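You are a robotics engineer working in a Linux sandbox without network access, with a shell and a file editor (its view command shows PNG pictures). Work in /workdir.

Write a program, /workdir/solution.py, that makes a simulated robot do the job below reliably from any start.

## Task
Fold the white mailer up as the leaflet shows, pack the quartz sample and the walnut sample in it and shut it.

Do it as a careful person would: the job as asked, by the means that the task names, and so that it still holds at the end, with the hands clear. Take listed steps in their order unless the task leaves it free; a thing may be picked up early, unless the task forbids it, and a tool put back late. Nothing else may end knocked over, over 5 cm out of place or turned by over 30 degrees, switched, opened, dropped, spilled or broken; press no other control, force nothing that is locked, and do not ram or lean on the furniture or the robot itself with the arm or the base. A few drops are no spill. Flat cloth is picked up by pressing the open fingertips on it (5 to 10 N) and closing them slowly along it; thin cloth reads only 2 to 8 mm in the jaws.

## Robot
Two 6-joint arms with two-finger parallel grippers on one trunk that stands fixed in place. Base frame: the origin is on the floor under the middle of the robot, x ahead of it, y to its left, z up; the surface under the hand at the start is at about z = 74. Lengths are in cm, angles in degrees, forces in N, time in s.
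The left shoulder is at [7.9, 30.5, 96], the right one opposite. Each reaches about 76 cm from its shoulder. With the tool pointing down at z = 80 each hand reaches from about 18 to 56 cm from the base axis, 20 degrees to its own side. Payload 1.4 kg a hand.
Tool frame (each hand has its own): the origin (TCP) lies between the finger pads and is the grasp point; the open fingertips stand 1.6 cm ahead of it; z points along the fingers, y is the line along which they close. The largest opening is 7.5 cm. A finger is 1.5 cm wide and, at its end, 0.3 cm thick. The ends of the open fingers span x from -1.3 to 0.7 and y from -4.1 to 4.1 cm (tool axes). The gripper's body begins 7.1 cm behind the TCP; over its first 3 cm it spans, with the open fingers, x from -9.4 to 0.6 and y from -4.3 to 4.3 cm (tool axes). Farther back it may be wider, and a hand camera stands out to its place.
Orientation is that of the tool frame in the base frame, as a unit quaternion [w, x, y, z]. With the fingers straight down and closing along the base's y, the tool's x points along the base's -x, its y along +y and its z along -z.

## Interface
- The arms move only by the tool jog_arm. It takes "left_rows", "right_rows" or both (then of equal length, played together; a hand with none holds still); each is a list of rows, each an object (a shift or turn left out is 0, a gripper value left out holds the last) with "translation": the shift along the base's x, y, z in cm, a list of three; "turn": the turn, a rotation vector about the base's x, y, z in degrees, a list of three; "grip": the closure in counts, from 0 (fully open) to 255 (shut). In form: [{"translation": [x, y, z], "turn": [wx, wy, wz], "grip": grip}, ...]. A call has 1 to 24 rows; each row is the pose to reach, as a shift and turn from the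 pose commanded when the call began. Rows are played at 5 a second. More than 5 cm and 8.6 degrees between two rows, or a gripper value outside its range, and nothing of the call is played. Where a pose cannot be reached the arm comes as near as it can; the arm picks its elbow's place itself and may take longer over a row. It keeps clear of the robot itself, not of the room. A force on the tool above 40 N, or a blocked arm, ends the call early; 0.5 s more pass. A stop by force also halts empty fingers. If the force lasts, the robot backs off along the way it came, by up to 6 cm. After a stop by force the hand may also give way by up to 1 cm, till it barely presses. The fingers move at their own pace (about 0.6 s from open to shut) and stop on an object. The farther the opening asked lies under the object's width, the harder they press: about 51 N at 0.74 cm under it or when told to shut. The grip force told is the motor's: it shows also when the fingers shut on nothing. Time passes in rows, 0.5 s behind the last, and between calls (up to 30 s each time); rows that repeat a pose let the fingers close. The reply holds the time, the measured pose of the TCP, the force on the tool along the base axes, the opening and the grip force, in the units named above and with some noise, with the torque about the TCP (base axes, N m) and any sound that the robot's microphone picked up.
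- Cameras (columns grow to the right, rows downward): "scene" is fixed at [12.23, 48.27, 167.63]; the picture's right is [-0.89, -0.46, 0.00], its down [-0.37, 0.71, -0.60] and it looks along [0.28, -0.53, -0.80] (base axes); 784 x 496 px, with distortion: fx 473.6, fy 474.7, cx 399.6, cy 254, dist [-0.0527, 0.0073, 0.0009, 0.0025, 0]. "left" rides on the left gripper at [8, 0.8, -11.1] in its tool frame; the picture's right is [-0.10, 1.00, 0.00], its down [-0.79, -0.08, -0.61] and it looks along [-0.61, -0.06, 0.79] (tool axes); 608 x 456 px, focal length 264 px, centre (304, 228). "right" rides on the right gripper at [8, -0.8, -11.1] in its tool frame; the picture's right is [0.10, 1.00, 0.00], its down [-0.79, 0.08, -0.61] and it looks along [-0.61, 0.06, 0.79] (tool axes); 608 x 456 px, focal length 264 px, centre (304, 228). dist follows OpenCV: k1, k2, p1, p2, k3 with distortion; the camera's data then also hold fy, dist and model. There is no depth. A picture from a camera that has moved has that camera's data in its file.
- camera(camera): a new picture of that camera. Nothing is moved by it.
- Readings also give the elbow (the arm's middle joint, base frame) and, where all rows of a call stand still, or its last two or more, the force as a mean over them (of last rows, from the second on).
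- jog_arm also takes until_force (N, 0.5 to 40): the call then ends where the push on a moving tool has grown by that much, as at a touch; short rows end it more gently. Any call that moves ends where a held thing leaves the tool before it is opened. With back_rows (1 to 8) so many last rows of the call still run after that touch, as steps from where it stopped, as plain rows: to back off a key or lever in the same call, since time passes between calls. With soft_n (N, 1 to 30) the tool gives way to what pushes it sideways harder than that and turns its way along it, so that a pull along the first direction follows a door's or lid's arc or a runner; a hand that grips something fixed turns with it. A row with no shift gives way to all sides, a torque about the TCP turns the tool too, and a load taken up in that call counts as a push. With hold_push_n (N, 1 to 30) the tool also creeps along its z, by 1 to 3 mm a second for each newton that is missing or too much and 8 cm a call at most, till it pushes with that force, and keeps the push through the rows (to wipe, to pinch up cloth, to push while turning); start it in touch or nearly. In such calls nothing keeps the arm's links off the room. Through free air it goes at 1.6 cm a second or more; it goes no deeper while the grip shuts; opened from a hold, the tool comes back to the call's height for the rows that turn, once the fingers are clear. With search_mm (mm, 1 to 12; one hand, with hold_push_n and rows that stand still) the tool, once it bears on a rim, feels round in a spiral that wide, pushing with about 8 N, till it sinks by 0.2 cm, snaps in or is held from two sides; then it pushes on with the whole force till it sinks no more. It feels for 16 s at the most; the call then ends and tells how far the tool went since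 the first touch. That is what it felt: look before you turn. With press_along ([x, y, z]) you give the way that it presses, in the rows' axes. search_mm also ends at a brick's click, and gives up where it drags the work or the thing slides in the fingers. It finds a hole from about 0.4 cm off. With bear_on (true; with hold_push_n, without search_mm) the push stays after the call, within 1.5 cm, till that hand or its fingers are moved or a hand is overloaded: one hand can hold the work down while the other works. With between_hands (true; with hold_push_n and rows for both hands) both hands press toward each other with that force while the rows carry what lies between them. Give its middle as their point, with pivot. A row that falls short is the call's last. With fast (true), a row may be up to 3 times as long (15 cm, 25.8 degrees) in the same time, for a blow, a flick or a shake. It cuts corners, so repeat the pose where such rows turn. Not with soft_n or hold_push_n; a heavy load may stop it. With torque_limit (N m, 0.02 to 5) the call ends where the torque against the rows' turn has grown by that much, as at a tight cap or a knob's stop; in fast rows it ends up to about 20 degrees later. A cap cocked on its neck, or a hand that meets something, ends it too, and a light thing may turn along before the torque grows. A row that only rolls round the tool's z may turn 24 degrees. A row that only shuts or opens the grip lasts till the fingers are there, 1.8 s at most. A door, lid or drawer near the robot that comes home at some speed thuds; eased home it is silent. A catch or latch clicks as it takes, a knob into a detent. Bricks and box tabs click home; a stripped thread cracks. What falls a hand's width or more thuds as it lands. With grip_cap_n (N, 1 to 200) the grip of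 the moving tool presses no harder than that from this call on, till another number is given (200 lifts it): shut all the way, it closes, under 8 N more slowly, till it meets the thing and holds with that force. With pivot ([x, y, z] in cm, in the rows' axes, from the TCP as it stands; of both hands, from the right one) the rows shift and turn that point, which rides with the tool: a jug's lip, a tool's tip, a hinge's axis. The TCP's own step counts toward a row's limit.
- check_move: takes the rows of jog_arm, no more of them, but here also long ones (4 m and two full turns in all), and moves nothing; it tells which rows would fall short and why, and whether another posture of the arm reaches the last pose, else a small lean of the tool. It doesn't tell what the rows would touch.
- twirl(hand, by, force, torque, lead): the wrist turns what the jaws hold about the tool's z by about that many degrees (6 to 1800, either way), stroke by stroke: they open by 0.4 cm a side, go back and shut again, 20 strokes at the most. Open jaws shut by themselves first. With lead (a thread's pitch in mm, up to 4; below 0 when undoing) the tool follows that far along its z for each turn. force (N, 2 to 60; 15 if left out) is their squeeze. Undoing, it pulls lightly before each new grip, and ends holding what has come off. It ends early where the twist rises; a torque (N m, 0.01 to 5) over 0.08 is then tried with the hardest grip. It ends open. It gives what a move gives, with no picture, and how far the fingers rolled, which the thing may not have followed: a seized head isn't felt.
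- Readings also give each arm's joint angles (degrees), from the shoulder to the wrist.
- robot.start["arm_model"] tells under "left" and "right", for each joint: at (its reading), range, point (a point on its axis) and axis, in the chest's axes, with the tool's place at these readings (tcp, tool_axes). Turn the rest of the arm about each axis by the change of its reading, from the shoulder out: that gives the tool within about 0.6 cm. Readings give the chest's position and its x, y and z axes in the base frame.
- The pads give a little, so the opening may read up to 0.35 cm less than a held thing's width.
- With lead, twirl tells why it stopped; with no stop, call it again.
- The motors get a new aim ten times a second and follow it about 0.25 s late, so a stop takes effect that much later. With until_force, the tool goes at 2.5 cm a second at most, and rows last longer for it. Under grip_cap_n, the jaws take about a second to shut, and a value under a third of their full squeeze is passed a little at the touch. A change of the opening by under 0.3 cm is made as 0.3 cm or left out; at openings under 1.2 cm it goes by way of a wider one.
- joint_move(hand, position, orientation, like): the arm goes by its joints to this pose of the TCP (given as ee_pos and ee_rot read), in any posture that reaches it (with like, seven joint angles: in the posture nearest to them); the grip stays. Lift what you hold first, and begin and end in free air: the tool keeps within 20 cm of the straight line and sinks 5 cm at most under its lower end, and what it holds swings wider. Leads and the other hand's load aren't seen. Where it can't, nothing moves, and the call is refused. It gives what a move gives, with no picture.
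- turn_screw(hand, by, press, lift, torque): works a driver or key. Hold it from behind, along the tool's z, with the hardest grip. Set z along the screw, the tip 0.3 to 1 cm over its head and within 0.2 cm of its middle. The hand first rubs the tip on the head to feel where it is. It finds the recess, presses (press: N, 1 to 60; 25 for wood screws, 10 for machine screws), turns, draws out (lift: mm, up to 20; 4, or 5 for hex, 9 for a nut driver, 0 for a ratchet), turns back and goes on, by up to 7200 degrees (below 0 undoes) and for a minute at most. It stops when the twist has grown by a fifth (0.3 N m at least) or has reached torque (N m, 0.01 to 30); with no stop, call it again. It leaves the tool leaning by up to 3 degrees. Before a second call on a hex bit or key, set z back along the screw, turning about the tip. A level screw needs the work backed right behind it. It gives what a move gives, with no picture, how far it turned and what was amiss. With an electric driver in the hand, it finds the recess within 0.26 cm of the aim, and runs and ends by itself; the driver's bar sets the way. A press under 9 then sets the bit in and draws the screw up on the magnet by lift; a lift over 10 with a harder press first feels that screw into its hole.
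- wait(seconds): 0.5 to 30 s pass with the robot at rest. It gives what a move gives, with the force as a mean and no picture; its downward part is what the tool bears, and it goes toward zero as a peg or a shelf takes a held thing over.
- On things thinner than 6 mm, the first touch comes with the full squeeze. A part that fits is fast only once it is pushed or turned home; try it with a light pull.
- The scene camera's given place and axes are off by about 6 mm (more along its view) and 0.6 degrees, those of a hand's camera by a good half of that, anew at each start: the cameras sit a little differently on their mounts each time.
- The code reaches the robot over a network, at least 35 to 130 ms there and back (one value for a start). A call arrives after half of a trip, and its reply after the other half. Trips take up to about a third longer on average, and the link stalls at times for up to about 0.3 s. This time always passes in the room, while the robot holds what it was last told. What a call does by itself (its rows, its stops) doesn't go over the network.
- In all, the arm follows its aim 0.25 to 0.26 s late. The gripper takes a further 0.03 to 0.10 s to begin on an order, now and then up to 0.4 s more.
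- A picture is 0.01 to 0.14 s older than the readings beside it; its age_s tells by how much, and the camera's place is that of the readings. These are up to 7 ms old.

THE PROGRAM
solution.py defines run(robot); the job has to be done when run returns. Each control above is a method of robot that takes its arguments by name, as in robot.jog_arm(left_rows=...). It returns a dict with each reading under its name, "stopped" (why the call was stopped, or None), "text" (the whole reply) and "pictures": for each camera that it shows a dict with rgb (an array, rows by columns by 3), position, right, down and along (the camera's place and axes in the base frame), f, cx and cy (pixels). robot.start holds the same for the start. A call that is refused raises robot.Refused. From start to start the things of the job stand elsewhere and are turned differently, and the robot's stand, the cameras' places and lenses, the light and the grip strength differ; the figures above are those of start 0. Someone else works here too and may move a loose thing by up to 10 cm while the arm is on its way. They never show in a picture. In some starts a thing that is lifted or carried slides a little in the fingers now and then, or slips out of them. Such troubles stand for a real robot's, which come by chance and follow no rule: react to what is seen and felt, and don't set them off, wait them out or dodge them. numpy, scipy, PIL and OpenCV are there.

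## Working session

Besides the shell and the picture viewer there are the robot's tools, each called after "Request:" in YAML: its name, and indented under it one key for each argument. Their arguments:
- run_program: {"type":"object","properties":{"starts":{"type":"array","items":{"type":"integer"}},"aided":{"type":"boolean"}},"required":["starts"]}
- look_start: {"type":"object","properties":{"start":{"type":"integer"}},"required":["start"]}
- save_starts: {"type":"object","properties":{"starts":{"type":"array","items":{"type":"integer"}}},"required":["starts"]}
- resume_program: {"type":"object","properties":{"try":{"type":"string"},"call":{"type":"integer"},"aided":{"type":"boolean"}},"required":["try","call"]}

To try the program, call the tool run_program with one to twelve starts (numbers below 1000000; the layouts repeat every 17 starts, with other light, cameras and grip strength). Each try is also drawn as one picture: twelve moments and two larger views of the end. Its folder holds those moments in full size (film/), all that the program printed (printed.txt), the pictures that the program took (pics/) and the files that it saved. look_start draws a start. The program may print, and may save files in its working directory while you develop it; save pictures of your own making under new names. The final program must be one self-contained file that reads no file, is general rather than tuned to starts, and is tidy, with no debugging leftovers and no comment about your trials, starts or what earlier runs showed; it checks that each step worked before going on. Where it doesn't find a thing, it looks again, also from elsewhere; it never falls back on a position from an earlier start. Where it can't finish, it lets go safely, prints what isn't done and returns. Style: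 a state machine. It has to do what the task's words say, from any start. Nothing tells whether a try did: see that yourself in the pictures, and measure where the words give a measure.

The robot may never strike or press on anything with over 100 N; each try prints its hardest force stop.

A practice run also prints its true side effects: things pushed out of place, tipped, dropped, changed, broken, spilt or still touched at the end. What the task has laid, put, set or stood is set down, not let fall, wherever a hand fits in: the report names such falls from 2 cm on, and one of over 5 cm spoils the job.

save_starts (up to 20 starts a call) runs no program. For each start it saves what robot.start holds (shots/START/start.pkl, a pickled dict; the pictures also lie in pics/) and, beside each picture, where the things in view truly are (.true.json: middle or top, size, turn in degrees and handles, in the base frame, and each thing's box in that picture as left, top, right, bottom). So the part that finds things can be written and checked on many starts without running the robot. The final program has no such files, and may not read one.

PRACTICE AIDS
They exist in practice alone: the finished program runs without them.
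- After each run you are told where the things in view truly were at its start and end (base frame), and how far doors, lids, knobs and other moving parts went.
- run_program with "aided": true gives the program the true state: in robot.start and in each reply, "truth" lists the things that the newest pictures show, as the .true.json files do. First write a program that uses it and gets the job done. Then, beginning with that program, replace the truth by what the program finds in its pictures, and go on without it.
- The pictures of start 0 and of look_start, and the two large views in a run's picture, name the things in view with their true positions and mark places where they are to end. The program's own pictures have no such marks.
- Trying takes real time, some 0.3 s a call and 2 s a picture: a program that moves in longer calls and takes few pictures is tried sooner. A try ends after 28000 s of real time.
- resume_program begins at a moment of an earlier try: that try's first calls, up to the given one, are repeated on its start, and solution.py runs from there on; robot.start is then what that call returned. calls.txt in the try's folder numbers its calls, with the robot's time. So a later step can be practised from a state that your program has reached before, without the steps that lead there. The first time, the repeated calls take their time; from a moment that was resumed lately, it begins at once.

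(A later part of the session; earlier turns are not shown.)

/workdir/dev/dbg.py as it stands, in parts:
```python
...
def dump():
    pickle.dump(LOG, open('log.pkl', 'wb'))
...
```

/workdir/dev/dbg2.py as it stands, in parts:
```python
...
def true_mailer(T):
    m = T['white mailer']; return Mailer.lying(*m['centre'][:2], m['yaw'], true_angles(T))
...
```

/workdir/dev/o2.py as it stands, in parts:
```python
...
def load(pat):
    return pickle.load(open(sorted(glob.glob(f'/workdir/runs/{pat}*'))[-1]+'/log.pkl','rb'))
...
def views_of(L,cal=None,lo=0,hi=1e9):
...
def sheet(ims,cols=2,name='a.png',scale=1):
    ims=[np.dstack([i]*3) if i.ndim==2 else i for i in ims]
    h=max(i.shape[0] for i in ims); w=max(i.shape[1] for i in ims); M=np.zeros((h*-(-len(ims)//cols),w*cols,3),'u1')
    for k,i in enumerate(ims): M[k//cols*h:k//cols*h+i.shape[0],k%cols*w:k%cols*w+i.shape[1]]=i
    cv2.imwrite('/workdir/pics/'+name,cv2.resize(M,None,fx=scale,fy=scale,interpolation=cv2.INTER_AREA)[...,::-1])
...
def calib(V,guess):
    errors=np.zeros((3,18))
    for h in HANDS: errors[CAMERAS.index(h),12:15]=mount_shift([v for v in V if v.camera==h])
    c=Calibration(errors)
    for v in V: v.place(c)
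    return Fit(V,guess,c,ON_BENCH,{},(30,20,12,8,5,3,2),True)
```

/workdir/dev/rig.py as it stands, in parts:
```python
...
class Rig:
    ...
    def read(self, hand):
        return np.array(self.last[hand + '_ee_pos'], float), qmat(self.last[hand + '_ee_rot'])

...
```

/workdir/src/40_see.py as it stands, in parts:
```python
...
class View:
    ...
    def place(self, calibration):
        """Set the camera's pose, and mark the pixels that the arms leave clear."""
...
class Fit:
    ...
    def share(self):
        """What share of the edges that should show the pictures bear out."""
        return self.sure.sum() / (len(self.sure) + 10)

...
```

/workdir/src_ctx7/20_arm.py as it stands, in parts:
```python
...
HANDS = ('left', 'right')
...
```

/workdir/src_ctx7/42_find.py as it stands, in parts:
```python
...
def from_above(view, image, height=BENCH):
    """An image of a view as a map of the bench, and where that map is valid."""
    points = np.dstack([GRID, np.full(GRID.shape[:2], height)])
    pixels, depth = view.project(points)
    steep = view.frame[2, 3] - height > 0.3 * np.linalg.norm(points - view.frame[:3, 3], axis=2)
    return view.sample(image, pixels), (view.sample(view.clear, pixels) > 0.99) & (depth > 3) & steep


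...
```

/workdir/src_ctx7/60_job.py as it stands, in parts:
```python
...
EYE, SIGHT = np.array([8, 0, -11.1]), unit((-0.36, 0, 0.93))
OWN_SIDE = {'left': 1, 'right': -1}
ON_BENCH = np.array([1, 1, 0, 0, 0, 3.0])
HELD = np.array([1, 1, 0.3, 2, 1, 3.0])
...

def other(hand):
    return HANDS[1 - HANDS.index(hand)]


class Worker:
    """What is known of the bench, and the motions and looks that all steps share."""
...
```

```bash
cd /workdir && cat src/70* src/75* src/80*
```

```text
PINCH_X, PINCH_R = 1.5, 3.0
PUSH_X, PUSH_R, FORK = 2.2, 4.8, 5.0
TILT = 16
LOW = 26


class WallFolder(Worker):
    """Raises the back and front walls while a side flap points at the robot."""

    def crosswise(self):
        """The stance with x away from the robot, the hand on the lid's side and the one on the front's."""
        return Stance(self.mailer.level(), -1), 'right', 'left'

    def pinch_front(self):
        """Tip the blank over the bench's edge and take the front wall by its faces."""
        at, presser, pincher = self.crosswise()
        flat = self.mailer
        pivot = at.local((self.edge, flat.centre[1], BENCH))[0]
        spot = max(pivot - 3.5, -15.5)

        def tipped(tilt):
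            return Mailer(turned(-Y, np.array([self.edge, 0, BENCH]), tilt) @ flat.frame, {'outer+': -7})

        def jaws(mailer, radius):
            return Stance(mailer, -1).hand((PINCH_X, -FLOOR_Y - radius, -0.6 + (radius - PINCH_R) * 0.15), (0, -72))
        self.go(pincher, jaws(tipped(TILT), 10), 4.0)
        depth = (pivot - spot) * math.tan(math.radians(TILT))
        presses = [[at.hand((spot, y, z), (lean, tilt), camera) for z in (1.8, -depth)]
                   for lean in (15, 25, 35, 45) for y in (0, 3) for tilt in (0, 12) for camera in (90, -90)]
        above, down = max(presses, key=lambda path: min(2.5, self.merit(presser, path)))
        self.go(presser, above, SHUT)
        for _ in range(4):
            self.move({presser: [down]}, step=0.7, rest=2)
            self.observe([tipped(tilt) for tilt in range(4, 31, 4)], box=HELD)
            tilt = math.degrees(math.acos(self.mailer.frame[2, 2]))
            if 12 < tilt < 25:
                break
            down = raised(down, (tilt - TILT) * 0.05)
        else:
            raise Setback('the blank does not tip')
        self.move({pincher: [jaws(self.mailer, 9), jaws(self.mailer, PINCH_R)]}, step=1)
        self.move({}, {pincher: SHUT}, rest=3)
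        self.trace('pinched')
        self.move({presser: [above, withdrawn(above, 6)]}, step=1.5)
        c, s = cos_sin(LOW)
        self.move({pincher: [at.hand((PINCH_X, -FLOOR_Y - PINCH_R * c, 0.4 + PINCH_R * s), (0, LOW - 90))]}, step=1, turn=4)
        self.mailer = flat.folded({'front': LOW})
        if self.rig.opening(pincher) < 0.1:
            raise Setback('the jaws have missed the front wall')
        self.overlook(presser, flat.centre)
        self.observe([self.mailer], ['front'], HELD)

    def swing_floor(self):
        """Start the back wall's crease: pin that wall to the bench and swing the floor up."""
        _, pinner, pincher = self.crosswise()
        place = Mailer.lying(max(41.5, self.edge + 11), 11 * OWN_SIDE[pincher], 90 + 90 * OWN_SIDE[pincher])
        self.move({pincher: [self.grip_on(pincher)(place, LOW)]}, step=1.5, turn=4, rest=1)
        self.observe([place.folded({'front': LOW})], ['front'], HELD)
        grip, place, at = self.grip_on(pincher), self.mailer.level(), self.crosswise()[0]

        def swung(angle):
            return grip(place.moved(turned(X, PANELS['back'].crease, -angle)), max(3, LOW - angle))

        def pin(height):
            return at.hand((PINCH_X, FLOOR_Y + 1.8, height), (0, 45))
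        top = next((a for a in (92, 88, 84) if joint_margin(solve_joints(pincher, swung(a))) > 6), 80)
        self.go(pinner, pin(2.5), SHUT)
        self.move({pinner: [pin(-1.0)]}, step=0.8, rest=1)
        self.trace('pinned')
        self.move({pincher: [swung(angle) for angle in np.linspace(0, top, 22)]})
        self.rig.wait(5)
        self.trace(f'swung {top}')
        self.move({pincher: [swung(angle) for angle in np.linspace(top, 50, 8)]})
        self.move({pinner: [pin(0.5), pin(1.5), withdrawn(pin(2), 22)]})
        self.move({pincher: [swung(angle) for angle in np.linspace(50, 0, 10)]})
        self.observe([place.folded({'back': a}) for a in (40, 48, 56)], ['front', 'back'], HELD)

    def push_pose(self, wall, angle, depth, opening=SHUT):
        """A fingertip behind a wall that stands at this angle; toward the end it bears down by depth."""
        way = PANELS[wall].outward[1]
        y, z = behind(angle, PUSH_R, np.interp(angle, (50, 145), (0.2 if opening else 0.35, -0.35)))
        tip = (PUSH_X, way * (FLOOR_Y + y), z - depth * np.interp(angle, (130, 145), (0, 1)))
        lean = np.interp(angle, (45, 100, 120, 145), (40, 40, 50, 35) if opening else (76, 70, 58, 38))
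        at = self.crosswise()[0]
        return by_finger(at.hand(tip, (0, way * lean)), opening, at.axes[:, 1] * way)

    def crease_wall(self, wall, push):
        """Push a wall over, a little farther each time, till it springs back to just short of upright."""
        depth = 0.8
        for _ in range(5):
            push(depth)
            self.survey([self.mailer.folded({wall: angle}) for angle in (72, 80, 88)], ['front', 'back'])
            if self.mailer.angles[wall] > 85:
                return
            depth += (87.5 - self.mailer.angles[wall]) * 0.15
        raise Setback(f'the {wall} wall will not stay up')

    def push_back(self, depth):
        _, pusher, pincher = self.crosswise()
        grip, place = self.grip_on(pincher), self.mailer.level().moved(pose(-0.3 * Z))
        angles = np.linspace(self.mailer.angles['back'] - 4, 145, 20)
        self.go(pusher, withdrawn(self.push_pose('back', angles[0], 0), 2), SHUT)
        self.move({pusher: [self.push_pose('back', angle, depth) for angle in angles],
                   pincher: [grip(place, np.interp(angle, (45, 60, 90, 125), (30, 60, 60, LOW))) for angle in angles]})
        self.rig.wait(7)
        self.trace('held')
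        self.move({pusher: [self.push_pose('back', angle, depth) for angle in np.linspace(145, 70, 12)]})

    def start_front(self):
        """Turn the front wall up in the jaws, and let go of it."""
        _, _, pincher = self.crosswise()
        grip, place = self.grip_on(pincher), self.mailer.moved(pose(-0.2 * Z))
        self.move({pincher: [grip(place, angle) for angle in np.linspace(LOW, 107, 18)]})
        self.rig.wait(6)
        self.move({pincher: [grip(place, angle) for angle in np.linspace(107, 62, 8)]})
        self.let_go(pincher)
        self.survey([self.mailer.folded({'front': angle}) for angle in (54, 62)], ['front', 'back'])

    def push_front(self, depth):
        """Bring the front wall upright in the jaws, open them and push on, against a finger behind the box."""
        at, backer, pusher = self.crosswise()

        def pinch(angle):
            y, z = behind(angle, PUSH_R, 0)
            return at.hand((PUSH_X, -FLOOR_Y - y, z), (0, angle - 90))

        def foot(angle):
            return at.hand((PUSH_X, FLOOR_Y + np.interp(angle, (100, 135), (0.1, -0.5)), 1.0), (0, 58))

        def sweep(angles):
            self.move({pusher: [self.push_pose('front', angle, depth, FORK) for angle in angles],
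                       backer: [foot(angle) for angle in angles]})
        rest = self.mailer.angles['front']
        self.go(backer, withdrawn(foot(0), 2), SHUT)
        self.go(pusher, withdrawn(pinch(rest), 4), 3.0)
        self.move({pusher: [pinch(rest)], backer: [withdrawn(foot(0), 0.4)]}, step=1)
        self.move({}, {pusher: SHUT}, rest=3)
        self.move({pusher: [raised(pinch(angle), -0.2) for angle in np.linspace(rest, 100, 8)], backer: [foot(0)]})
        self.trace('upright')
        fork = self.push_pose('front', 100, 0, FORK)
        self.move({pusher: [by_finger(pinch(100), width, -at.axes[:, 1]) for width in np.linspace(0.5, FORK, 6)]},
                  {pusher: np.linspace(0.5, FORK, 6)})
        self.move({pusher: [fork]}, turn=4)
        self.trace('forked')
        sweep(np.linspace(100, 145, 12))
        self.rig.wait(7)
        self.trace('held')
        sweep(np.linspace(145, 70, 12))
        self.move({hand: [withdrawn(self.rig.target[hand], 5)] for hand in HANDS})
WORKER = {1: 'right', -1: 'left'}
HOLD_X, HOLD_R, EAR_R = -2.8, 3.4, 4.3
ROLL_X, ROLL_LEAN = 20.5, 28


class SideFolder(Worker):
    """Makes the side walls while the front wall faces the robot: one hand holds that wall, the other folds."""

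    def wall_grasp(self, side, x, lean, camera):
        """A pose of jaws round the front wall, from above."""
        angle = self.mailer.angles['front']
        y, z = behind(angle, HOLD_R + (len(self.packed) > 1), 0)
        return Stance(self.mailer, side).hand((x, -FLOOR_Y - y, z), (lean, angle - 90), camera)

    def pinch_wall(self, hand, tool):
        self.go(hand, raised(tool, 4.5), 3.5)
        self.move({hand: [tool]}, step=1.2)
        self.move({}, {hand: SHUT}, rest=3)
        if self.rig.opening(hand) < 0.1:
            raise Setback('the jaws have missed the front wall')
        self.holding.add(hand)
        return self.grip_on(hand)

    def slide_box(self, goal):
        """Slide the box by its front wall to the goal, with a new hold where the wrist runs out of play."""
        for _ in range(4):
            start = self.mailer
            distance, angle = apart(start.frame, goal.frame)
            if distance < 2 and angle < 6:
                return
            boxes = [Mailer(between(start.frame, goal.frame, share), start.angles) for share in np.linspace(0, 1, 19)]
            plans = []
            for hand, x, lean, camera in itertools.product(HANDS, (-2.8, 2.8), (0, -20, 20), (0, 180)):
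                tools = [box.frame @ inverse(start.frame) @ self.wall_grasp(1, x, lean, camera) for box in boxes]
                merits = [self.merit(hand, [tool], box) for tool, box in zip(tools, boxes)]
                count = next((k for k, merit in enumerate(merits) if merit < 1), len(merits))
                plans.append((count + min(merits[:count] + [3]) / 4, count, hand, tools[0]))
            _, count, hand, tool = max(plans, key=lambda plan: plan[0])
            if count < 3:
                break
            grip = self.pinch_wall(hand, tool)
            self.move({hand: [grip(box, start.angles['front']) for box in boxes[:count]]}, rest=2)
            self.mailer = boxes[count - 1]
            self.let_go(hand)
            self.survey([self.mailer], ['front', 'back'])
        raise Setback('the box will not slide into place')

    def turn_box(self):
        for hand in HANDS:
            self.park(hand)
        self.slide_box(Mailer.lying(max(37.0, self.edge + 7.5), 4, -90))

    def hold(self, side):
        """Hold the box down by its front wall, leaning away from one side; the hand's pose for a lift of that side."""
        hand, place = WORKER[-side], self.mailer
        grip = self.pinch_wall(hand, self.wall_grasp(side, HOLD_X, -35, 180))
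        self.held_at, self.held_place = carry(grip(place, 88), TIP), place

        def holder(tilt):
            tilted = place.moved(turned(-side * Y, -side * FLOOR_X * X, tilt))
            return raised(grip(tilted, 88), -depth * max(0.0, 1 - tilt / 3))
        depth = self.bear_down(hand, grip(place, 88), 15)
        self.holder = holder

    def held_box(self, hand):
        """The box where the hand that holds it has taken it."""
        shift = carry(self.rig.tool(hand), TIP) - self.held_at
        return Mailer(moved(self.held_place.frame, shift * (1, 1, 0)), self.mailer.angles)

    def unhold(self, side):
        hand = WORKER[-side]
        self.move({hand: [moved(self.rig.target[hand], -self.rig.strain(hand))]}, step=0.5)
        self.let_go(hand)

    def fold_ear(self, side, wall):
        """Push an ear round from the side, the back one from under the lid's wing."""
        at, hand, way = Stance(self.mailer, side), WORKER[side], PANELS[wall].outward[1]
        lean, height, swing, end = {'back': (58, 2.6, (-8, -42), 146), 'front': (45, 3.3, (-10, 8), 138)}[wall]
        crease_y = FLOOR_Y + behind(self.mailer.angles[wall], height, 0)[0]

        def push(angle):
            (c, s), gap = cos_sin(angle), np.interp(angle, (0, 150), (0.7, -0.3))
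            back = at.axes @ heading(np.interp(angle, (20, 150), swing))
            back = back * cos_sin(lean)[1] + Z * cos_sin(lean)[0]
            axes = axes_from(-back, -Z if wall == 'front' else np.cross(back, Z) * side)
            tip = (EAR_X + EAR_R * c + gap * s, way * (crease_y - EAR_R * s + gap * c), height)
            return pose(at.point(tip) - axes @ TIP, axes)
        name = f'{wall} ear{SIDES[side]}'
        start = self.mailer.angles[name] - 30
        self.go(hand, push(start), SHUT)
        self.move({hand: [push(angle) for angle in np.linspace(start, end, 34)]})
        self.rig.wait(6)
        self.trace('held')
        self.move({hand: [push(angle) for angle in np.linspace(end, 70, 10)] + [withdrawn(push(70), 3)]})
        self.mailer = self.mailer.folded({name: 85})

    def stand_back_wall(self, side):
        """Nudge the back wall upright from behind, so that its ears lie low enough for the rims."""
        at, hand = Stance(self.mailer, side), WORKER[side]

        def push(angle):
            y, z = behind(angle, 5.0, 0.15)
            return at.hand((8.0, FLOOR_Y + y, z), (45, 12), -90) @ pose(-0.6 * X)
        self.go(hand, push(60), SHUT)
        self.move({hand: [push(angle) for angle in np.linspace(60, 91, 10)]}, rest=3)
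        self.trace('nudged')
        self.move({hand: [push(angle) for angle in np.linspace(91, 65, 8)]})
        self.mailer = self.mailer.folded({'back': 87})

    def roll_side(self, side):
        """Get under the side flap, raise it and roll its inner wall over the ears."""
        at, hand, mate = Stance(self.mailer, side), WORKER[side], WORKER[-side]

        def contact(outer, bend, gap=0.2):
            frames = Mailer(pose(Z * CARD / 2), {'outer+': outer, 'rim+': bend / 2, 'inner+': bend / 2}).frames()
            return carry(frames['inner+'], (np.interp(bend, (110, 150), (ROLL_X, 21.9)), 0, -gap))

        def jaws(upper, lean, opening):
            """The pose with the upper fingertip at a point."""
            (c, s), (forward, back) = cos_sin(lean), cos_sin(ROLL_LEAN)
            axes = axes_from(at.axes @ (-s * forward, back, -c * forward), at.axes @ (-s * back, -forward, -c * back))
            return pose(at.point(upper + opening / 2 * np.array([c, 0, -s])) - axes @ TIP, axes)

        def straddle(bend):
            """Jaws with one fingertip on the inner wall and one on the outer."""
            upper = contact(90, bend, 0.4)
            x, _, z = np.array([FLOOR_X + CARD / 2, 0, np.interp(bend, (56, 90, 155), (4.9, 4.4, 1.3))]) - upper
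            lean = max(0.0, math.degrees(math.atan2(-z, x)))
            push = np.interp(bend, (56, 120, 160), (0.3, 0.7, 0.3))
            return moved(jaws(upper, lean, math.hypot(x, z)), -push * at.axes[:, 0]), math.hypot(x, z)

        def play(steps, **options):
            self.move({hand: [tool for tool, _ in steps]}, {hand: [width for _, width in steps]}, **options)
        under = np.array([ROLL_X + 0.3, 0, 1.3])
        self.go(hand, jaws(under + 5 * X, 60, 0), SHUT)
        self.move({mate: [self.holder(tilt) for tilt in range(0, 12)]}, rest=1)
        self.move({hand: [jaws(under, 60, 0)]}, step=1)
        self.move({mate: [self.holder(tilt) for tilt in range(11, -1, -1)],
                   hand: [jaws(under + (contact(20, 12) - under) * share, 60, 0) for share in np.linspace(0, 1, 12)]})
        self.trace('lowered')
        at = Stance(self.held_box(mate), side)
        outers = np.linspace(20, 84, 22)
        play([(jaws(contact(outer, outer * 0.62), np.interp(outer, (60, 84), (60, 48)), width), width)
              for outer, width in zip(outers, np.interp(outers, (35, 55), (0, 5.6)))] + [straddle(56)], rest=1)
        self.rig.wait(3)
        self.trace('upright')
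        play([straddle(bend) for bend in np.linspace(56, 120, 20)])
        self.trace('bend 120')
        play([straddle(bend) for bend in np.linspace(120, 160, 20)])
        self.trace('bend 160')
        self.mailer = self.held_box(mate).folded({name + SIDES[side]: 90 for name in ('outer', 'rim', 'inner')})

    def lock_side(self, side):
        """Pinch the double wall till its tabs stand over their slots, drag them in, and seat the rim."""
        rig, at, hand = self.rig, Stance(self.mailer, side), WORKER[side]

        def jaws(x, z):
            return at.hand((x, 0, z), (0, -ROLL_LEAN), -90)
        self.move({hand: [jaws(x, 1.25) for x in (8.9, 9.2, 9.5)]}, {hand: [2.0, 1.0, SHUT]}, rest=3)
        self.trace('pinched')
        middle = at.local(carry(rig.tool(hand), TIP))[0]
        rig.heard.clear()
        for _ in range(3):
            self.move({hand: [jaws(middle, 1.3), jaws(middle, 2.0)]}, {hand: 1.6}, rest=1)
            self.move({}, {hand: SHUT}, rest=8, grip_cap_n=16)
            self.trace('light')
            for height in (1.2, 0.8, 0.4):
                self.move({hand: [jaws(middle, height)]}, step=0.4, rest=1)
                self.trace('dragged')
                if rig.heard.count('click') > 1:
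                    break
            self.move({hand: [jaws(middle, at.local(carry(rig.tool(hand), TIP))[2])]}, grip_cap_n=200)
            if 'click' in rig.heard:
                break
        else:
            raise Setback('the tabs do not click home')
        self.move({hand: [rig.target[hand], jaws(middle, WALL + 1.6)]}, {hand: 2.5}, step=1.5)
        self.move({hand: [jaws(middle - 0.15, WALL + 1.6)]}, {hand: SHUT}, rest=2)
        self.trace('above')
        self.bear_down(hand, jaws(middle - 0.15, WALL + 0.4), 20)
        rig.wait(2)
        self.trace('seated')
        self.move({hand: [jaws(middle, WALL + 4)]})
WING_R, WING_Z = 4.3, 11.6
TUCK, FORK_LEAN = 5.82, 55


class Closer(Worker):
    """Creases the tuck flap and the wings, and shuts the lid."""

    def fold_wing(self, side):
        """Push a wing round from behind till it nearly lies on the lid."""
        hand, name, place = WORKER[side], 'wing' + SIDES[side], self.held_box(WORKER[-side])
        at, lean = Stance(place, side), 68

        def push(angle):
            (c, s), gap = cos_sin(angle), np.interp(angle, (0, 150), (0.7, -0.2))
            back = at.axes @ heading(np.interp(angle, (20, 150), (-8, -42))) * cos_sin(lean)[1] + Z * cos_sin(lean)[0]
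            axes = axes_from(-back, np.cross(back, Z) * side)
            crease = carry(place.frames()['lid'], (side * WING_X, 11.95 + WING_Z - WALL, 0))
            tip = crease + at.axes @ (WING_R * c + gap * s, -WING_R * s + gap * c, 0)
            return pose(tip - axes @ TIP, axes)
        start = place.angles[name] - 30
        self.go(hand, push(start), SHUT)
        for a, b in ((start, 45), (45, 90), (90, 135), (135, 160)):
            self.move({hand: [push(angle) for angle in np.linspace(a, b, 12)]})
            self.trace(f'at {b}')
        self.rig.wait(6)
        self.trace('held')
        self.move({hand: [push(angle) for angle in np.linspace(160, 70, 12)] + [withdrawn(push(70), 3)]})
        self.mailer = place.folded({name: 88})

    def on_lid(self, panel, radius, lid, tuck=0, gap=0.0):
        """A point outside the lid or the tuck flap, so far from its crease, as crosswise() counts places."""
        frame = self.mailer.level().folded({'lid': lid, 'tuck': tuck}).frames()[panel]
        return self.crosswise()[0].local(carry(frame, PANELS[panel].crease + (0, radius, -CARD / 2 - gap)))

    def lower_lid(self):
        """Bring the lid down, its wings inside the side walls, while a fingertip stops the front wall."""
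        at, hand, mate = self.crosswise()
        stop = at.hand((0, -FLOOR_Y, 5.0), (0, -68))

        def push(angle, gap=0.0):
            tip = self.on_lid('lid', np.interp(angle, (0, 40), (10.2, 8.8)), angle, gap=gap)
            return at.hand(tip, (0, np.interp(angle, (0, 90), (58, 20))))
        start = self.mailer.angles['lid']
        self.go(mate, withdrawn(stop, 2), SHUT)
        self.go(hand, push(start, 2.5), SHUT)
        self.move({mate: [stop], hand: [push(start, 0.6)]}, step=1)
        self.trace('stopped')
        for a, b in ((start, 12), (12, 25), (25, 40), (40, 62)):
            self.move({hand: [push(angle) for angle in np.linspace(a, b, 8)]})
            self.trace(f'lid {b}')
        self.move({mate: [withdrawn(stop, 8)]})
        self.move({hand: [push(angle) for angle in np.linspace(62, 90, 12)]})
        self.rig.wait(5)
        self.trace('down')
        self.move({hand: [push(angle) for angle in np.linspace(90, 45, 10)] + [push(45, 2.5)]})
        self.survey([self.mailer.folded({'lid': angle}) for angle in (45, 53, 61)], ['lid'])

    def back_up(self):
        """Set two fingertips behind the back wall."""
        at, hand, _ = self.crosswise()
        stops = [at.hand((0, FLOOR_Y + 0.35, 5.3), (0, lean), camera) for lean in (72, 62, 50) for camera in (90, -90)]
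        stop = max(stops, key=lambda tool: min(1.5, self.merit(hand, [withdrawn(tool, 2), tool])))
        self.go(hand, withdrawn(stop, 2), 6.0)
        self.move({hand: [stop]}, step=1)
        self.holding.add(hand)

    def lead_tuck(self, jaws, way):
        """Take the jaws through states of the lid and the flap, aiming beyond by what the two hands give way."""
        rig, (at, backer, tucker) = self.rig, self.crosswise()
        for a, b in zip(way, way[1:]):
            give = np.clip((rig.strain(tucker) - rig.strain(backer)) @ at.axes[:, 1], 0, 1.5) * at.axes[:, 1]
            rows = [jaws(*state) for state in np.linspace(a, b, 7)[1:]]
            self.move({tucker: [moved(tool, give) for tool, _ in rows]}, {tucker: [width for _, width in rows]})
            self.trace(str(np.round(b)))

    def crease_tuck(self):
        """Catch the tuck flap's end under the fingers' slanted edges, bend it down and push it toward the hinge."""
        at, _, hand = self.crosswise()

        def jaws(lid, tuck, lean):
            return at.hand(self.on_lid('tuck', TUCK, lid, tuck), (0, -lean), -90) @ pose((1.6, 0, 1.05)), 5.0
        start = self.mailer.angles['lid'], self.mailer.angles['tuck'], 0
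        self.go(hand, moved(jaws(*start)[0], at.axes @ (0, -2, 2.5)), 5.0)
        self.lead_tuck(jaws, [start, start, (88, 0, 0), (87, 40, 0), (83, 50, 28), (68, 70, 32), (55, 90, 32), (44, 108, 32)])
        self.rig.wait(4)
        self.trace('held')
        rows = [jaws(*state)[0] for state in np.linspace((44, 108, 32), (58, 55, 32), 10)]
        self.move({hand: rows + [moved(rows[-1], at.axes @ (0, -3, 1))]})
        self.survey([self.mailer.folded({'lid': lid, 'tuck': 62}) for lid in (44, 50, 56)], ['lid', 'tuck'])

    def tuck_in(self):
        """Push the tuck flap in with one finger, and with the other press its crease down till it is behind the wall."""
        at, _, hand = self.crosswise()
        across = np.array([0, *cos_sin(FORK_LEAN)])

        def jaws(lid, tuck, radius, slack):
            lower = self.on_lid('tuck', radius, lid, tuck)
            width = (self.on_lid('tuck', 0, lid, tuck) - lower) @ across + slack
            return at.hand(lower + across * width / 2, (0, -FORK_LEAN)), width
        start = self.mailer.angles['lid'], self.mailer.angles['tuck'], 4.2, 2.0
        tool, width = jaws(*start)
        self.go(hand, withdrawn(tool, 2.5), width)
        self.lead_tuck(jaws, [start, start, (52, 82, 4.2, 2.0), (52, 100, 4.2, 1.8), (50, 112, 4.2, 1.2), (52, 113, 4.2, 0),
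                              (62, 112, 3.5, 0), (72, 104, 2.2, 0)])
        self.move({hand: [withdrawn(self.rig.target[hand], 4)]}, step=0.8)
        self.survey([self.mailer.folded({'lid': lid, 'tuck': tuck}) for lid, tuck in ((52, 66), (66, 102), (74, 98))],
                    ['lid', 'tuck'])

    def press_lid(self):
        at, _, hand = self.crosswise()

        def press(angle, gap=0.0):
            return at.hand(self.on_lid('lid', 9.3, angle, gap=gap), (0, -10))
        self.go(hand, press(self.mailer.angles['lid'], 2.5), SHUT)
        self.move({hand: [press(angle) for angle in np.linspace(self.mailer.angles['lid'], 90, 6)]}, step=1)
        self.bear_down(hand, press(90), 15)
        self.rig.wait(6)
        self.trace('pressed')
        self.move({hand: [press(90, 5)]}, step=1)
        self.mailer = self.mailer.folded({'lid': 90, 'tuck': 90})
```

```bash
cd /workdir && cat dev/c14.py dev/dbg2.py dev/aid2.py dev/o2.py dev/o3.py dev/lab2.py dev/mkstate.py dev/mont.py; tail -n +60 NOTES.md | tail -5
```

```text
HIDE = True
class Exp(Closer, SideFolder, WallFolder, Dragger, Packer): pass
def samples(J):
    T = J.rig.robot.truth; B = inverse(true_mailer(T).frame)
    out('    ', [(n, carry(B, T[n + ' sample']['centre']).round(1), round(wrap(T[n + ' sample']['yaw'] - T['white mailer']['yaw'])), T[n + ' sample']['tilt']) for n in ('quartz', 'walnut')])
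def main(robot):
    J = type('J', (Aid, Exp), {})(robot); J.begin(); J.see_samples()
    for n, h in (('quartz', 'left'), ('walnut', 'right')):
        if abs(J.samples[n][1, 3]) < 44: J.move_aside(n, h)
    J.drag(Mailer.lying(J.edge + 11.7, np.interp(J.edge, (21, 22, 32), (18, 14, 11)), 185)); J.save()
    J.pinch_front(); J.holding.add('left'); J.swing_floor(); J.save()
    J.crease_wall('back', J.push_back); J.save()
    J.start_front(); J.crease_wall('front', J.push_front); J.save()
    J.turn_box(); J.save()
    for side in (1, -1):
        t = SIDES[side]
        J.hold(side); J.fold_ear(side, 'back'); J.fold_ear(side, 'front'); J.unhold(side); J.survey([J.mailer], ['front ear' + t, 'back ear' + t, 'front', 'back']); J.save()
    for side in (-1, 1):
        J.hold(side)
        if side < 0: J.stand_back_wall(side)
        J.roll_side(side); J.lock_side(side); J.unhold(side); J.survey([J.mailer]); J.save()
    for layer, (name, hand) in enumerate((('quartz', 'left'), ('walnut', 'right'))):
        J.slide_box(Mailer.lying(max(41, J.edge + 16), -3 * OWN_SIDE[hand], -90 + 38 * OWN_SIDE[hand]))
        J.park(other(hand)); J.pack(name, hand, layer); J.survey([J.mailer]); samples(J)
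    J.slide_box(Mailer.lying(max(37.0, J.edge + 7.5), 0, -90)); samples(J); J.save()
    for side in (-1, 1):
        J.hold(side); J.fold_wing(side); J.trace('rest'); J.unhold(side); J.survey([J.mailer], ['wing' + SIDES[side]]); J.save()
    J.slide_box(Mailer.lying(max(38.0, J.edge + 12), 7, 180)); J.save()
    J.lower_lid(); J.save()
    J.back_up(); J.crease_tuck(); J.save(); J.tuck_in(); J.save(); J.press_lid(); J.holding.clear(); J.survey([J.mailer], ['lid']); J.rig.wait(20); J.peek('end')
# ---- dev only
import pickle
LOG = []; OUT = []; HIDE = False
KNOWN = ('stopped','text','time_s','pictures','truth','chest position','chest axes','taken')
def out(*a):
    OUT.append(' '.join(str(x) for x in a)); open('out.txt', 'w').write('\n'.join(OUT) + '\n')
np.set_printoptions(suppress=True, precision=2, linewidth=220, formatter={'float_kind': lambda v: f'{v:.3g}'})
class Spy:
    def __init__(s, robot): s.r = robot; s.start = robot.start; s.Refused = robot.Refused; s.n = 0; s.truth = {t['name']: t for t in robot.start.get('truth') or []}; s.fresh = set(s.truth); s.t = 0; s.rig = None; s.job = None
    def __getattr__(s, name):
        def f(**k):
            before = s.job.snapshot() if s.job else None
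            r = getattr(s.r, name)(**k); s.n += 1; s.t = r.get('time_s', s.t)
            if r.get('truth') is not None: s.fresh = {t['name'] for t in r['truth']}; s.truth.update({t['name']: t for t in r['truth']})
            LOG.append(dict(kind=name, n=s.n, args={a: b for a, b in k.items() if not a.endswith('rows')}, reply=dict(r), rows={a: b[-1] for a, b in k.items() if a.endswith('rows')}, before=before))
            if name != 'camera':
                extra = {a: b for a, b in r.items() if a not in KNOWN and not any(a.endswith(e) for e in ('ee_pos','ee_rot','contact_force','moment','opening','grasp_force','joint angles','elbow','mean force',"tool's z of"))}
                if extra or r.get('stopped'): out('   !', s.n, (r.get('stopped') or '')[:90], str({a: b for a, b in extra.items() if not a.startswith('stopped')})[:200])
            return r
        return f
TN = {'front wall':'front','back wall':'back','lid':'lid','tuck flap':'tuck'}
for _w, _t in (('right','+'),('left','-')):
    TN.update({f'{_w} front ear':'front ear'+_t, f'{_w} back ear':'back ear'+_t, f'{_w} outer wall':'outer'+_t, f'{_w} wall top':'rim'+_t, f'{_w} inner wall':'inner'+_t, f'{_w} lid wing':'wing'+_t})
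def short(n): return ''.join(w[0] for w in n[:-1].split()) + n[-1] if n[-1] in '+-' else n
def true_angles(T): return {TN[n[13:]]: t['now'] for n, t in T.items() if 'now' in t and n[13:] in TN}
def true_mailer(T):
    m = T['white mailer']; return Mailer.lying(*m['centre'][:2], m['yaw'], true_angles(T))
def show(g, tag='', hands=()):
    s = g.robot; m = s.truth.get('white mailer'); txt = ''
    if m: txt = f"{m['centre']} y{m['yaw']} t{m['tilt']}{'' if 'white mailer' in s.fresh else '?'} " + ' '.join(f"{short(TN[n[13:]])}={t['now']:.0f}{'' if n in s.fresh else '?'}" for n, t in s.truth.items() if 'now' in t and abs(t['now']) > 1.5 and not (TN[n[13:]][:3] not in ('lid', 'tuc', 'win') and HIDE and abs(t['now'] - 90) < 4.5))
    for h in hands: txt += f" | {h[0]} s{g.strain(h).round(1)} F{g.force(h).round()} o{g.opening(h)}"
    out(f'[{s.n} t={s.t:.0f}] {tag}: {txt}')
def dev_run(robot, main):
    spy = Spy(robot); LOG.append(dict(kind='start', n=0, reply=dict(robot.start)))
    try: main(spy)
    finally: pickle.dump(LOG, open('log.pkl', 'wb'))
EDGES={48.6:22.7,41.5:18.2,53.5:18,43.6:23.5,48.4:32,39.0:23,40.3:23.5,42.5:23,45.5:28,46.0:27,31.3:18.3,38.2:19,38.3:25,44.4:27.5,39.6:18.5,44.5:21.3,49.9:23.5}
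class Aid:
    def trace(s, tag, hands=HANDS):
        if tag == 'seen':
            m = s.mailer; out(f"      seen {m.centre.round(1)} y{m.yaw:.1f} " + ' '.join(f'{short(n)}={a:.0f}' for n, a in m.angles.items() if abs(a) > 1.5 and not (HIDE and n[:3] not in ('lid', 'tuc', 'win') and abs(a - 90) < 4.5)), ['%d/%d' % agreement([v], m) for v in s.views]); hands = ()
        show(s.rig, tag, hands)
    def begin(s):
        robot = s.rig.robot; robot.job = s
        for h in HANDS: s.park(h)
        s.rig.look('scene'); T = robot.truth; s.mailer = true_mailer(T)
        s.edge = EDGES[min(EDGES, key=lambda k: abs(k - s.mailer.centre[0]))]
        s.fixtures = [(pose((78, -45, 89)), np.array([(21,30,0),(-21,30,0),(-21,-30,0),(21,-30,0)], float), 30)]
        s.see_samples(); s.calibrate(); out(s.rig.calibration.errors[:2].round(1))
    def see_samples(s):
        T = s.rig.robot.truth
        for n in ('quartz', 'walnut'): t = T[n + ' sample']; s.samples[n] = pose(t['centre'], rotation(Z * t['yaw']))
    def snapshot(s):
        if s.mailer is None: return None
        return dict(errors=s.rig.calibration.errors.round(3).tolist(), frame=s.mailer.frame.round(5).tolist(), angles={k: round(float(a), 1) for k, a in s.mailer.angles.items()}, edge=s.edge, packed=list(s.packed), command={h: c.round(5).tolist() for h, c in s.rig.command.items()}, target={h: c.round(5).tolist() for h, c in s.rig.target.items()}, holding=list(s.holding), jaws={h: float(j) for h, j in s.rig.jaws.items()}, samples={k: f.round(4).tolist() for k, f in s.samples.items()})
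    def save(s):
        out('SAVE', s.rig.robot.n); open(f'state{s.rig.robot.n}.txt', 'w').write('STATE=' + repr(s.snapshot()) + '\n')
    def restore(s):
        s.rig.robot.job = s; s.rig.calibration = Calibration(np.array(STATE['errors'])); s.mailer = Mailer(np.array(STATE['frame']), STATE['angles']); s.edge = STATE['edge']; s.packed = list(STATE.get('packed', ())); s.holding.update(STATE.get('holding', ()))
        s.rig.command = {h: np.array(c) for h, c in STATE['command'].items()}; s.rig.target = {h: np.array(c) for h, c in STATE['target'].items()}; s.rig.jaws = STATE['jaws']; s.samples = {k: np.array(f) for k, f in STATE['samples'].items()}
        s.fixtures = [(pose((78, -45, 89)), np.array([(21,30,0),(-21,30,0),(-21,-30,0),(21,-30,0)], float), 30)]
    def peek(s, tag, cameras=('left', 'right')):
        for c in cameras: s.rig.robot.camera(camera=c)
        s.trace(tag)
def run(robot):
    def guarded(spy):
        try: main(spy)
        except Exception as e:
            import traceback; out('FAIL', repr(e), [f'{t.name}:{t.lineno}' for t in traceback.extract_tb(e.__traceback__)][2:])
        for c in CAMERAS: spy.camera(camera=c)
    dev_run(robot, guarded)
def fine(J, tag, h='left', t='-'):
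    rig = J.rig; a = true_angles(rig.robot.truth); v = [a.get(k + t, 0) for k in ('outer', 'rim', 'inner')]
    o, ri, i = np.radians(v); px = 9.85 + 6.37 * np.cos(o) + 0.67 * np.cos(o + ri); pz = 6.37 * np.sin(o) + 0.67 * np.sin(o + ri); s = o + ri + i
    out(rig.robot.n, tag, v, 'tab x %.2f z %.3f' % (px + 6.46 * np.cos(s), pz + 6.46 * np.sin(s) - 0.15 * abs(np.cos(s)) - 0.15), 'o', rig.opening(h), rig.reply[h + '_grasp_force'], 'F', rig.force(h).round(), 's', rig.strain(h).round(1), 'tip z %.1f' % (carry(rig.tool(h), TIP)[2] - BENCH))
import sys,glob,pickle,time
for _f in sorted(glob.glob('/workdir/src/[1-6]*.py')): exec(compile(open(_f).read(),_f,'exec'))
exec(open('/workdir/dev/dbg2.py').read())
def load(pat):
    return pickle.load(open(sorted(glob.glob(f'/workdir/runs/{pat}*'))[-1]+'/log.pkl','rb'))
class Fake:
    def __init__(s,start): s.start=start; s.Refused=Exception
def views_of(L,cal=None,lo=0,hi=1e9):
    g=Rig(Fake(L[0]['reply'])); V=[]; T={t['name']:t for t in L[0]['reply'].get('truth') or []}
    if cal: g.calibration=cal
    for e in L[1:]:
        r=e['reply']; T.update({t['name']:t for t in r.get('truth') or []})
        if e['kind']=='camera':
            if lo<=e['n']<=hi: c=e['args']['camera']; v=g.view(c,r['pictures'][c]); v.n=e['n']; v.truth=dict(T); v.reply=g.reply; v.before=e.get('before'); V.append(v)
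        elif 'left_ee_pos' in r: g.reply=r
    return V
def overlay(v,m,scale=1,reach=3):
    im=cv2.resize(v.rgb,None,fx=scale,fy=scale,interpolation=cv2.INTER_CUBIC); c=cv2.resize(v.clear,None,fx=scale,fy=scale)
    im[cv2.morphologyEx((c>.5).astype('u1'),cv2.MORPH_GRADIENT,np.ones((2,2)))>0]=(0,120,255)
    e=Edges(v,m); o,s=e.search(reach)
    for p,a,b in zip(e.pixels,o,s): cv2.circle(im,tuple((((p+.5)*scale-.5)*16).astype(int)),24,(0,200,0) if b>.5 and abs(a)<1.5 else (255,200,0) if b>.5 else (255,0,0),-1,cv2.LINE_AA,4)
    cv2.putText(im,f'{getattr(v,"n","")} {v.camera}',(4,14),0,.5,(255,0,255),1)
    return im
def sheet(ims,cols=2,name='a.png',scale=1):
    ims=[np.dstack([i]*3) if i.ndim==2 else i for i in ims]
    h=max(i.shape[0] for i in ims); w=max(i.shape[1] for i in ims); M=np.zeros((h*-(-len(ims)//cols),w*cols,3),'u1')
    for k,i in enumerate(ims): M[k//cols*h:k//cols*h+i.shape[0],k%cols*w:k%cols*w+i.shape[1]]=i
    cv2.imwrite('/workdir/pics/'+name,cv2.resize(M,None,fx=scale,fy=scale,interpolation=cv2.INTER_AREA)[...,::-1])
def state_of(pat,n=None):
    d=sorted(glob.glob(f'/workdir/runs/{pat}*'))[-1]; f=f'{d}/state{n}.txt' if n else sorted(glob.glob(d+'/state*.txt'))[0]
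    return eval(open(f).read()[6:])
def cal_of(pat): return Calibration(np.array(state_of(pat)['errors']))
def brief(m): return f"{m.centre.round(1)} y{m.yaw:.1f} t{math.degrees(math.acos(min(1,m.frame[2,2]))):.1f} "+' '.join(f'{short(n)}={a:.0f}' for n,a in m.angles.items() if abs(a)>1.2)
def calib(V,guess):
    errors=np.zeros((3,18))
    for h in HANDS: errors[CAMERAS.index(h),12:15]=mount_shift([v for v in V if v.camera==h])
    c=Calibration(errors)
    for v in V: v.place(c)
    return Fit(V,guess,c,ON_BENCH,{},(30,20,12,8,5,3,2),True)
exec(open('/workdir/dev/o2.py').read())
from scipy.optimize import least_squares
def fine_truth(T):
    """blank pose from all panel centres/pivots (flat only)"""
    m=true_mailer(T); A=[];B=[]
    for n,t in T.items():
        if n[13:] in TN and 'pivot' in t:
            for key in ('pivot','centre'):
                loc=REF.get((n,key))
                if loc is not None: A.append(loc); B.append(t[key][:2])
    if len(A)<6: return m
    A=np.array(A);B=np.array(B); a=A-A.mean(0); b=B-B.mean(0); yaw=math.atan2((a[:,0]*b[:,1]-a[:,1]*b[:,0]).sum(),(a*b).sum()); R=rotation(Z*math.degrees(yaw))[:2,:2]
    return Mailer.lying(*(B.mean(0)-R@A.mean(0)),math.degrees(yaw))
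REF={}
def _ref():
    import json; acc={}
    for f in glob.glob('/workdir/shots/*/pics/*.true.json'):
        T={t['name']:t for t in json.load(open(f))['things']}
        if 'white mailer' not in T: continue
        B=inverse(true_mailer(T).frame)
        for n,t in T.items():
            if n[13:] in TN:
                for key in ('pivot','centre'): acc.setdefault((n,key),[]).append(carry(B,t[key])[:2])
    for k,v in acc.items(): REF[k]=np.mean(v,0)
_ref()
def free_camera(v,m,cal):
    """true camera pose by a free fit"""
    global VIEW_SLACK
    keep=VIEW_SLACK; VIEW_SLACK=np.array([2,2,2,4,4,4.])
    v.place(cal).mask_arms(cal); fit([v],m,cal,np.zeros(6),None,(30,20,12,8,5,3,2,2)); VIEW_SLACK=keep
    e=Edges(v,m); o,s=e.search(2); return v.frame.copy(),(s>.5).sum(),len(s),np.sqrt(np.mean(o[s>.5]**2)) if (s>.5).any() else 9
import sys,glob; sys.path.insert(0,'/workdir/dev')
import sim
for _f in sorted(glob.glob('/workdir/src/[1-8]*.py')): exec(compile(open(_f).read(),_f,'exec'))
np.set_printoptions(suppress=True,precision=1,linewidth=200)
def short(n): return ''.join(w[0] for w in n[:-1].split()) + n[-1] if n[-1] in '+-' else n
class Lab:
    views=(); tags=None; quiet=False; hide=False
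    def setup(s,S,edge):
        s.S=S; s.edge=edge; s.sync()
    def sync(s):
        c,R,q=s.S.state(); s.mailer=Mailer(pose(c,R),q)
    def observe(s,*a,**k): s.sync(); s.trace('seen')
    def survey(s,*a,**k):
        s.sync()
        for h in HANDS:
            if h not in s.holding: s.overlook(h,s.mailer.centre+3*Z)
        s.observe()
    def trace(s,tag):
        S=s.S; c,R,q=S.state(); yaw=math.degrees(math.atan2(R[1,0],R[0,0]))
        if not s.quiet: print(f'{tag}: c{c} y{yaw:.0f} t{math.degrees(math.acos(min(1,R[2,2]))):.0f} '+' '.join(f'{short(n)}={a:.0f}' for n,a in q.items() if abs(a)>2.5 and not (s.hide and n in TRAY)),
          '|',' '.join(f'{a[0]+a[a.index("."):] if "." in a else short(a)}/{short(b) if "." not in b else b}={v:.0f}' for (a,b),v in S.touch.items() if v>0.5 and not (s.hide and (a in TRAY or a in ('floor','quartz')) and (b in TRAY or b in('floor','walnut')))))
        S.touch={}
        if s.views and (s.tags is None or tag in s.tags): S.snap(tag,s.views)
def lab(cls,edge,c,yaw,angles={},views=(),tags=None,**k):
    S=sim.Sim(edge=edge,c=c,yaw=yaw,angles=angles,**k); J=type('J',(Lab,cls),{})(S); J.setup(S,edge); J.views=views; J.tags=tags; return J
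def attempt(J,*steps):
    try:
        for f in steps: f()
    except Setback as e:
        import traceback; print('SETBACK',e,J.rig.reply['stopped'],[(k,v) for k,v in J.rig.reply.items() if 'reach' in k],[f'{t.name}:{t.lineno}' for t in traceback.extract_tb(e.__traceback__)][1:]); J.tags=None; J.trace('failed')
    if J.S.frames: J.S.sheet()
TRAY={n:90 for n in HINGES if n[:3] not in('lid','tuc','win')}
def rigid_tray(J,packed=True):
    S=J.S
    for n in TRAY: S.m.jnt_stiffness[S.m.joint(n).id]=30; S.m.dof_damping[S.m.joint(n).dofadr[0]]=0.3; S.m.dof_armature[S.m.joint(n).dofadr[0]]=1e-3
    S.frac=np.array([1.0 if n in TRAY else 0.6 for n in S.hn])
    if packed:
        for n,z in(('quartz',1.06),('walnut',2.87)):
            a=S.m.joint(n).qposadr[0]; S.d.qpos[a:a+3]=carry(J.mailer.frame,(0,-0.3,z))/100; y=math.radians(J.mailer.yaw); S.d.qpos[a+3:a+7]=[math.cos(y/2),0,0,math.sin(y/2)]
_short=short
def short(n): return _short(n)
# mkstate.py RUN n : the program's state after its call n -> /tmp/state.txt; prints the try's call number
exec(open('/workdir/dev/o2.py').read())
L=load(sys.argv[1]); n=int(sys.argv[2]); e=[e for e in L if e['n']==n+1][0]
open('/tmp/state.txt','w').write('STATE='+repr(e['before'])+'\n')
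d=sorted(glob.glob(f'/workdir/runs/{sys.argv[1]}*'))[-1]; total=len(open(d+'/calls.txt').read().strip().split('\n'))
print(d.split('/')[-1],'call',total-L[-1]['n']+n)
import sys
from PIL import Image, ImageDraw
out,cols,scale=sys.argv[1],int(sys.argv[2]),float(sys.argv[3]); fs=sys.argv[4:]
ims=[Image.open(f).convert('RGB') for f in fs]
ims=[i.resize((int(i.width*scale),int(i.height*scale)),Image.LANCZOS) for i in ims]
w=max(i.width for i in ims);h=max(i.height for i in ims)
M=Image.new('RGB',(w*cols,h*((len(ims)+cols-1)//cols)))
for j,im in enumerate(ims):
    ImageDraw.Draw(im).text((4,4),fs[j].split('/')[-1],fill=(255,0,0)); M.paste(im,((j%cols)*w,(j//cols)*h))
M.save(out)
```

```bash
cd /workdir && python - <<'E'
import re
s=open('src/60_job.py').read()
s=s.replace("OWN_SIDE = {'left': 1, 'right': -1}\n","")
s=s.replace('''def other(hand):
    return HANDS[1 - HANDS.index(hand)]


''','')
open('src/60_job.py','w').write(s)
E
ls /tmp/*.cal; ls runs | tail -12; cat > /tmp/a.py <<'E'
exec(open('/workdir/dev/o2.py').read())
ims=[]
for pat in ('048_start0','048_start4','049_start7'):
    L=load(pat); cal=pickle.load(open(f'/tmp/{pat}.cal','rb')) if pat[2]=='8' else None
    V=views_of(L,None,0,38 if pat[2]=='8' else 1e9)
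    f=calib([v for v in V if v.camera!='scene' or v.n>3],true_mailer(V[-1].truth))
    pickle.dump(f.calibration.errors,open(f'/tmp/{pat}.err','wb'))
    for v in V: v.place(f.calibration)
    S=[];W=[]
    for v in V:
        p,ok=from_above(v,v.rgb); S.append(np.where(ok[...,None],p,np.nan))
    M=np.nan_to_num(np.nanmedian(np.array(S,float),0)).astype('u1')
    ims.append(cv2.resize(M[::-1,::-1],None,fx=2,fy=2))
    s=[v for v in V if v.camera=='scene'][-1]; p,ok=from_above(s,s.rgb); ims.append(cv2.resize((p*ok[...,None])[::-1,::-1],None,fx=2,fy=2))
    print(pat,len(V),f.share())
sheet(ims,2)
E
python /tmp/a.py 2>&1 | grep -v Warn
```

```text
/tmp/048_start0.cal
/tmp/048_start2.cal
/tmp/048_start4.cal
042_start16
043_start16
044_start16
045_start16
046_start16
047_start16
048_start0
048_start2
048_start4
049_start12
049_start2
049_start7
  M=np.nan_to_num(np.nanmedian(np.array(S,float),0)).astype('u1')
048_start0 14 0.9355222
048_start4 14 0.96306306
049_start7 45 0.9267005945918623
```

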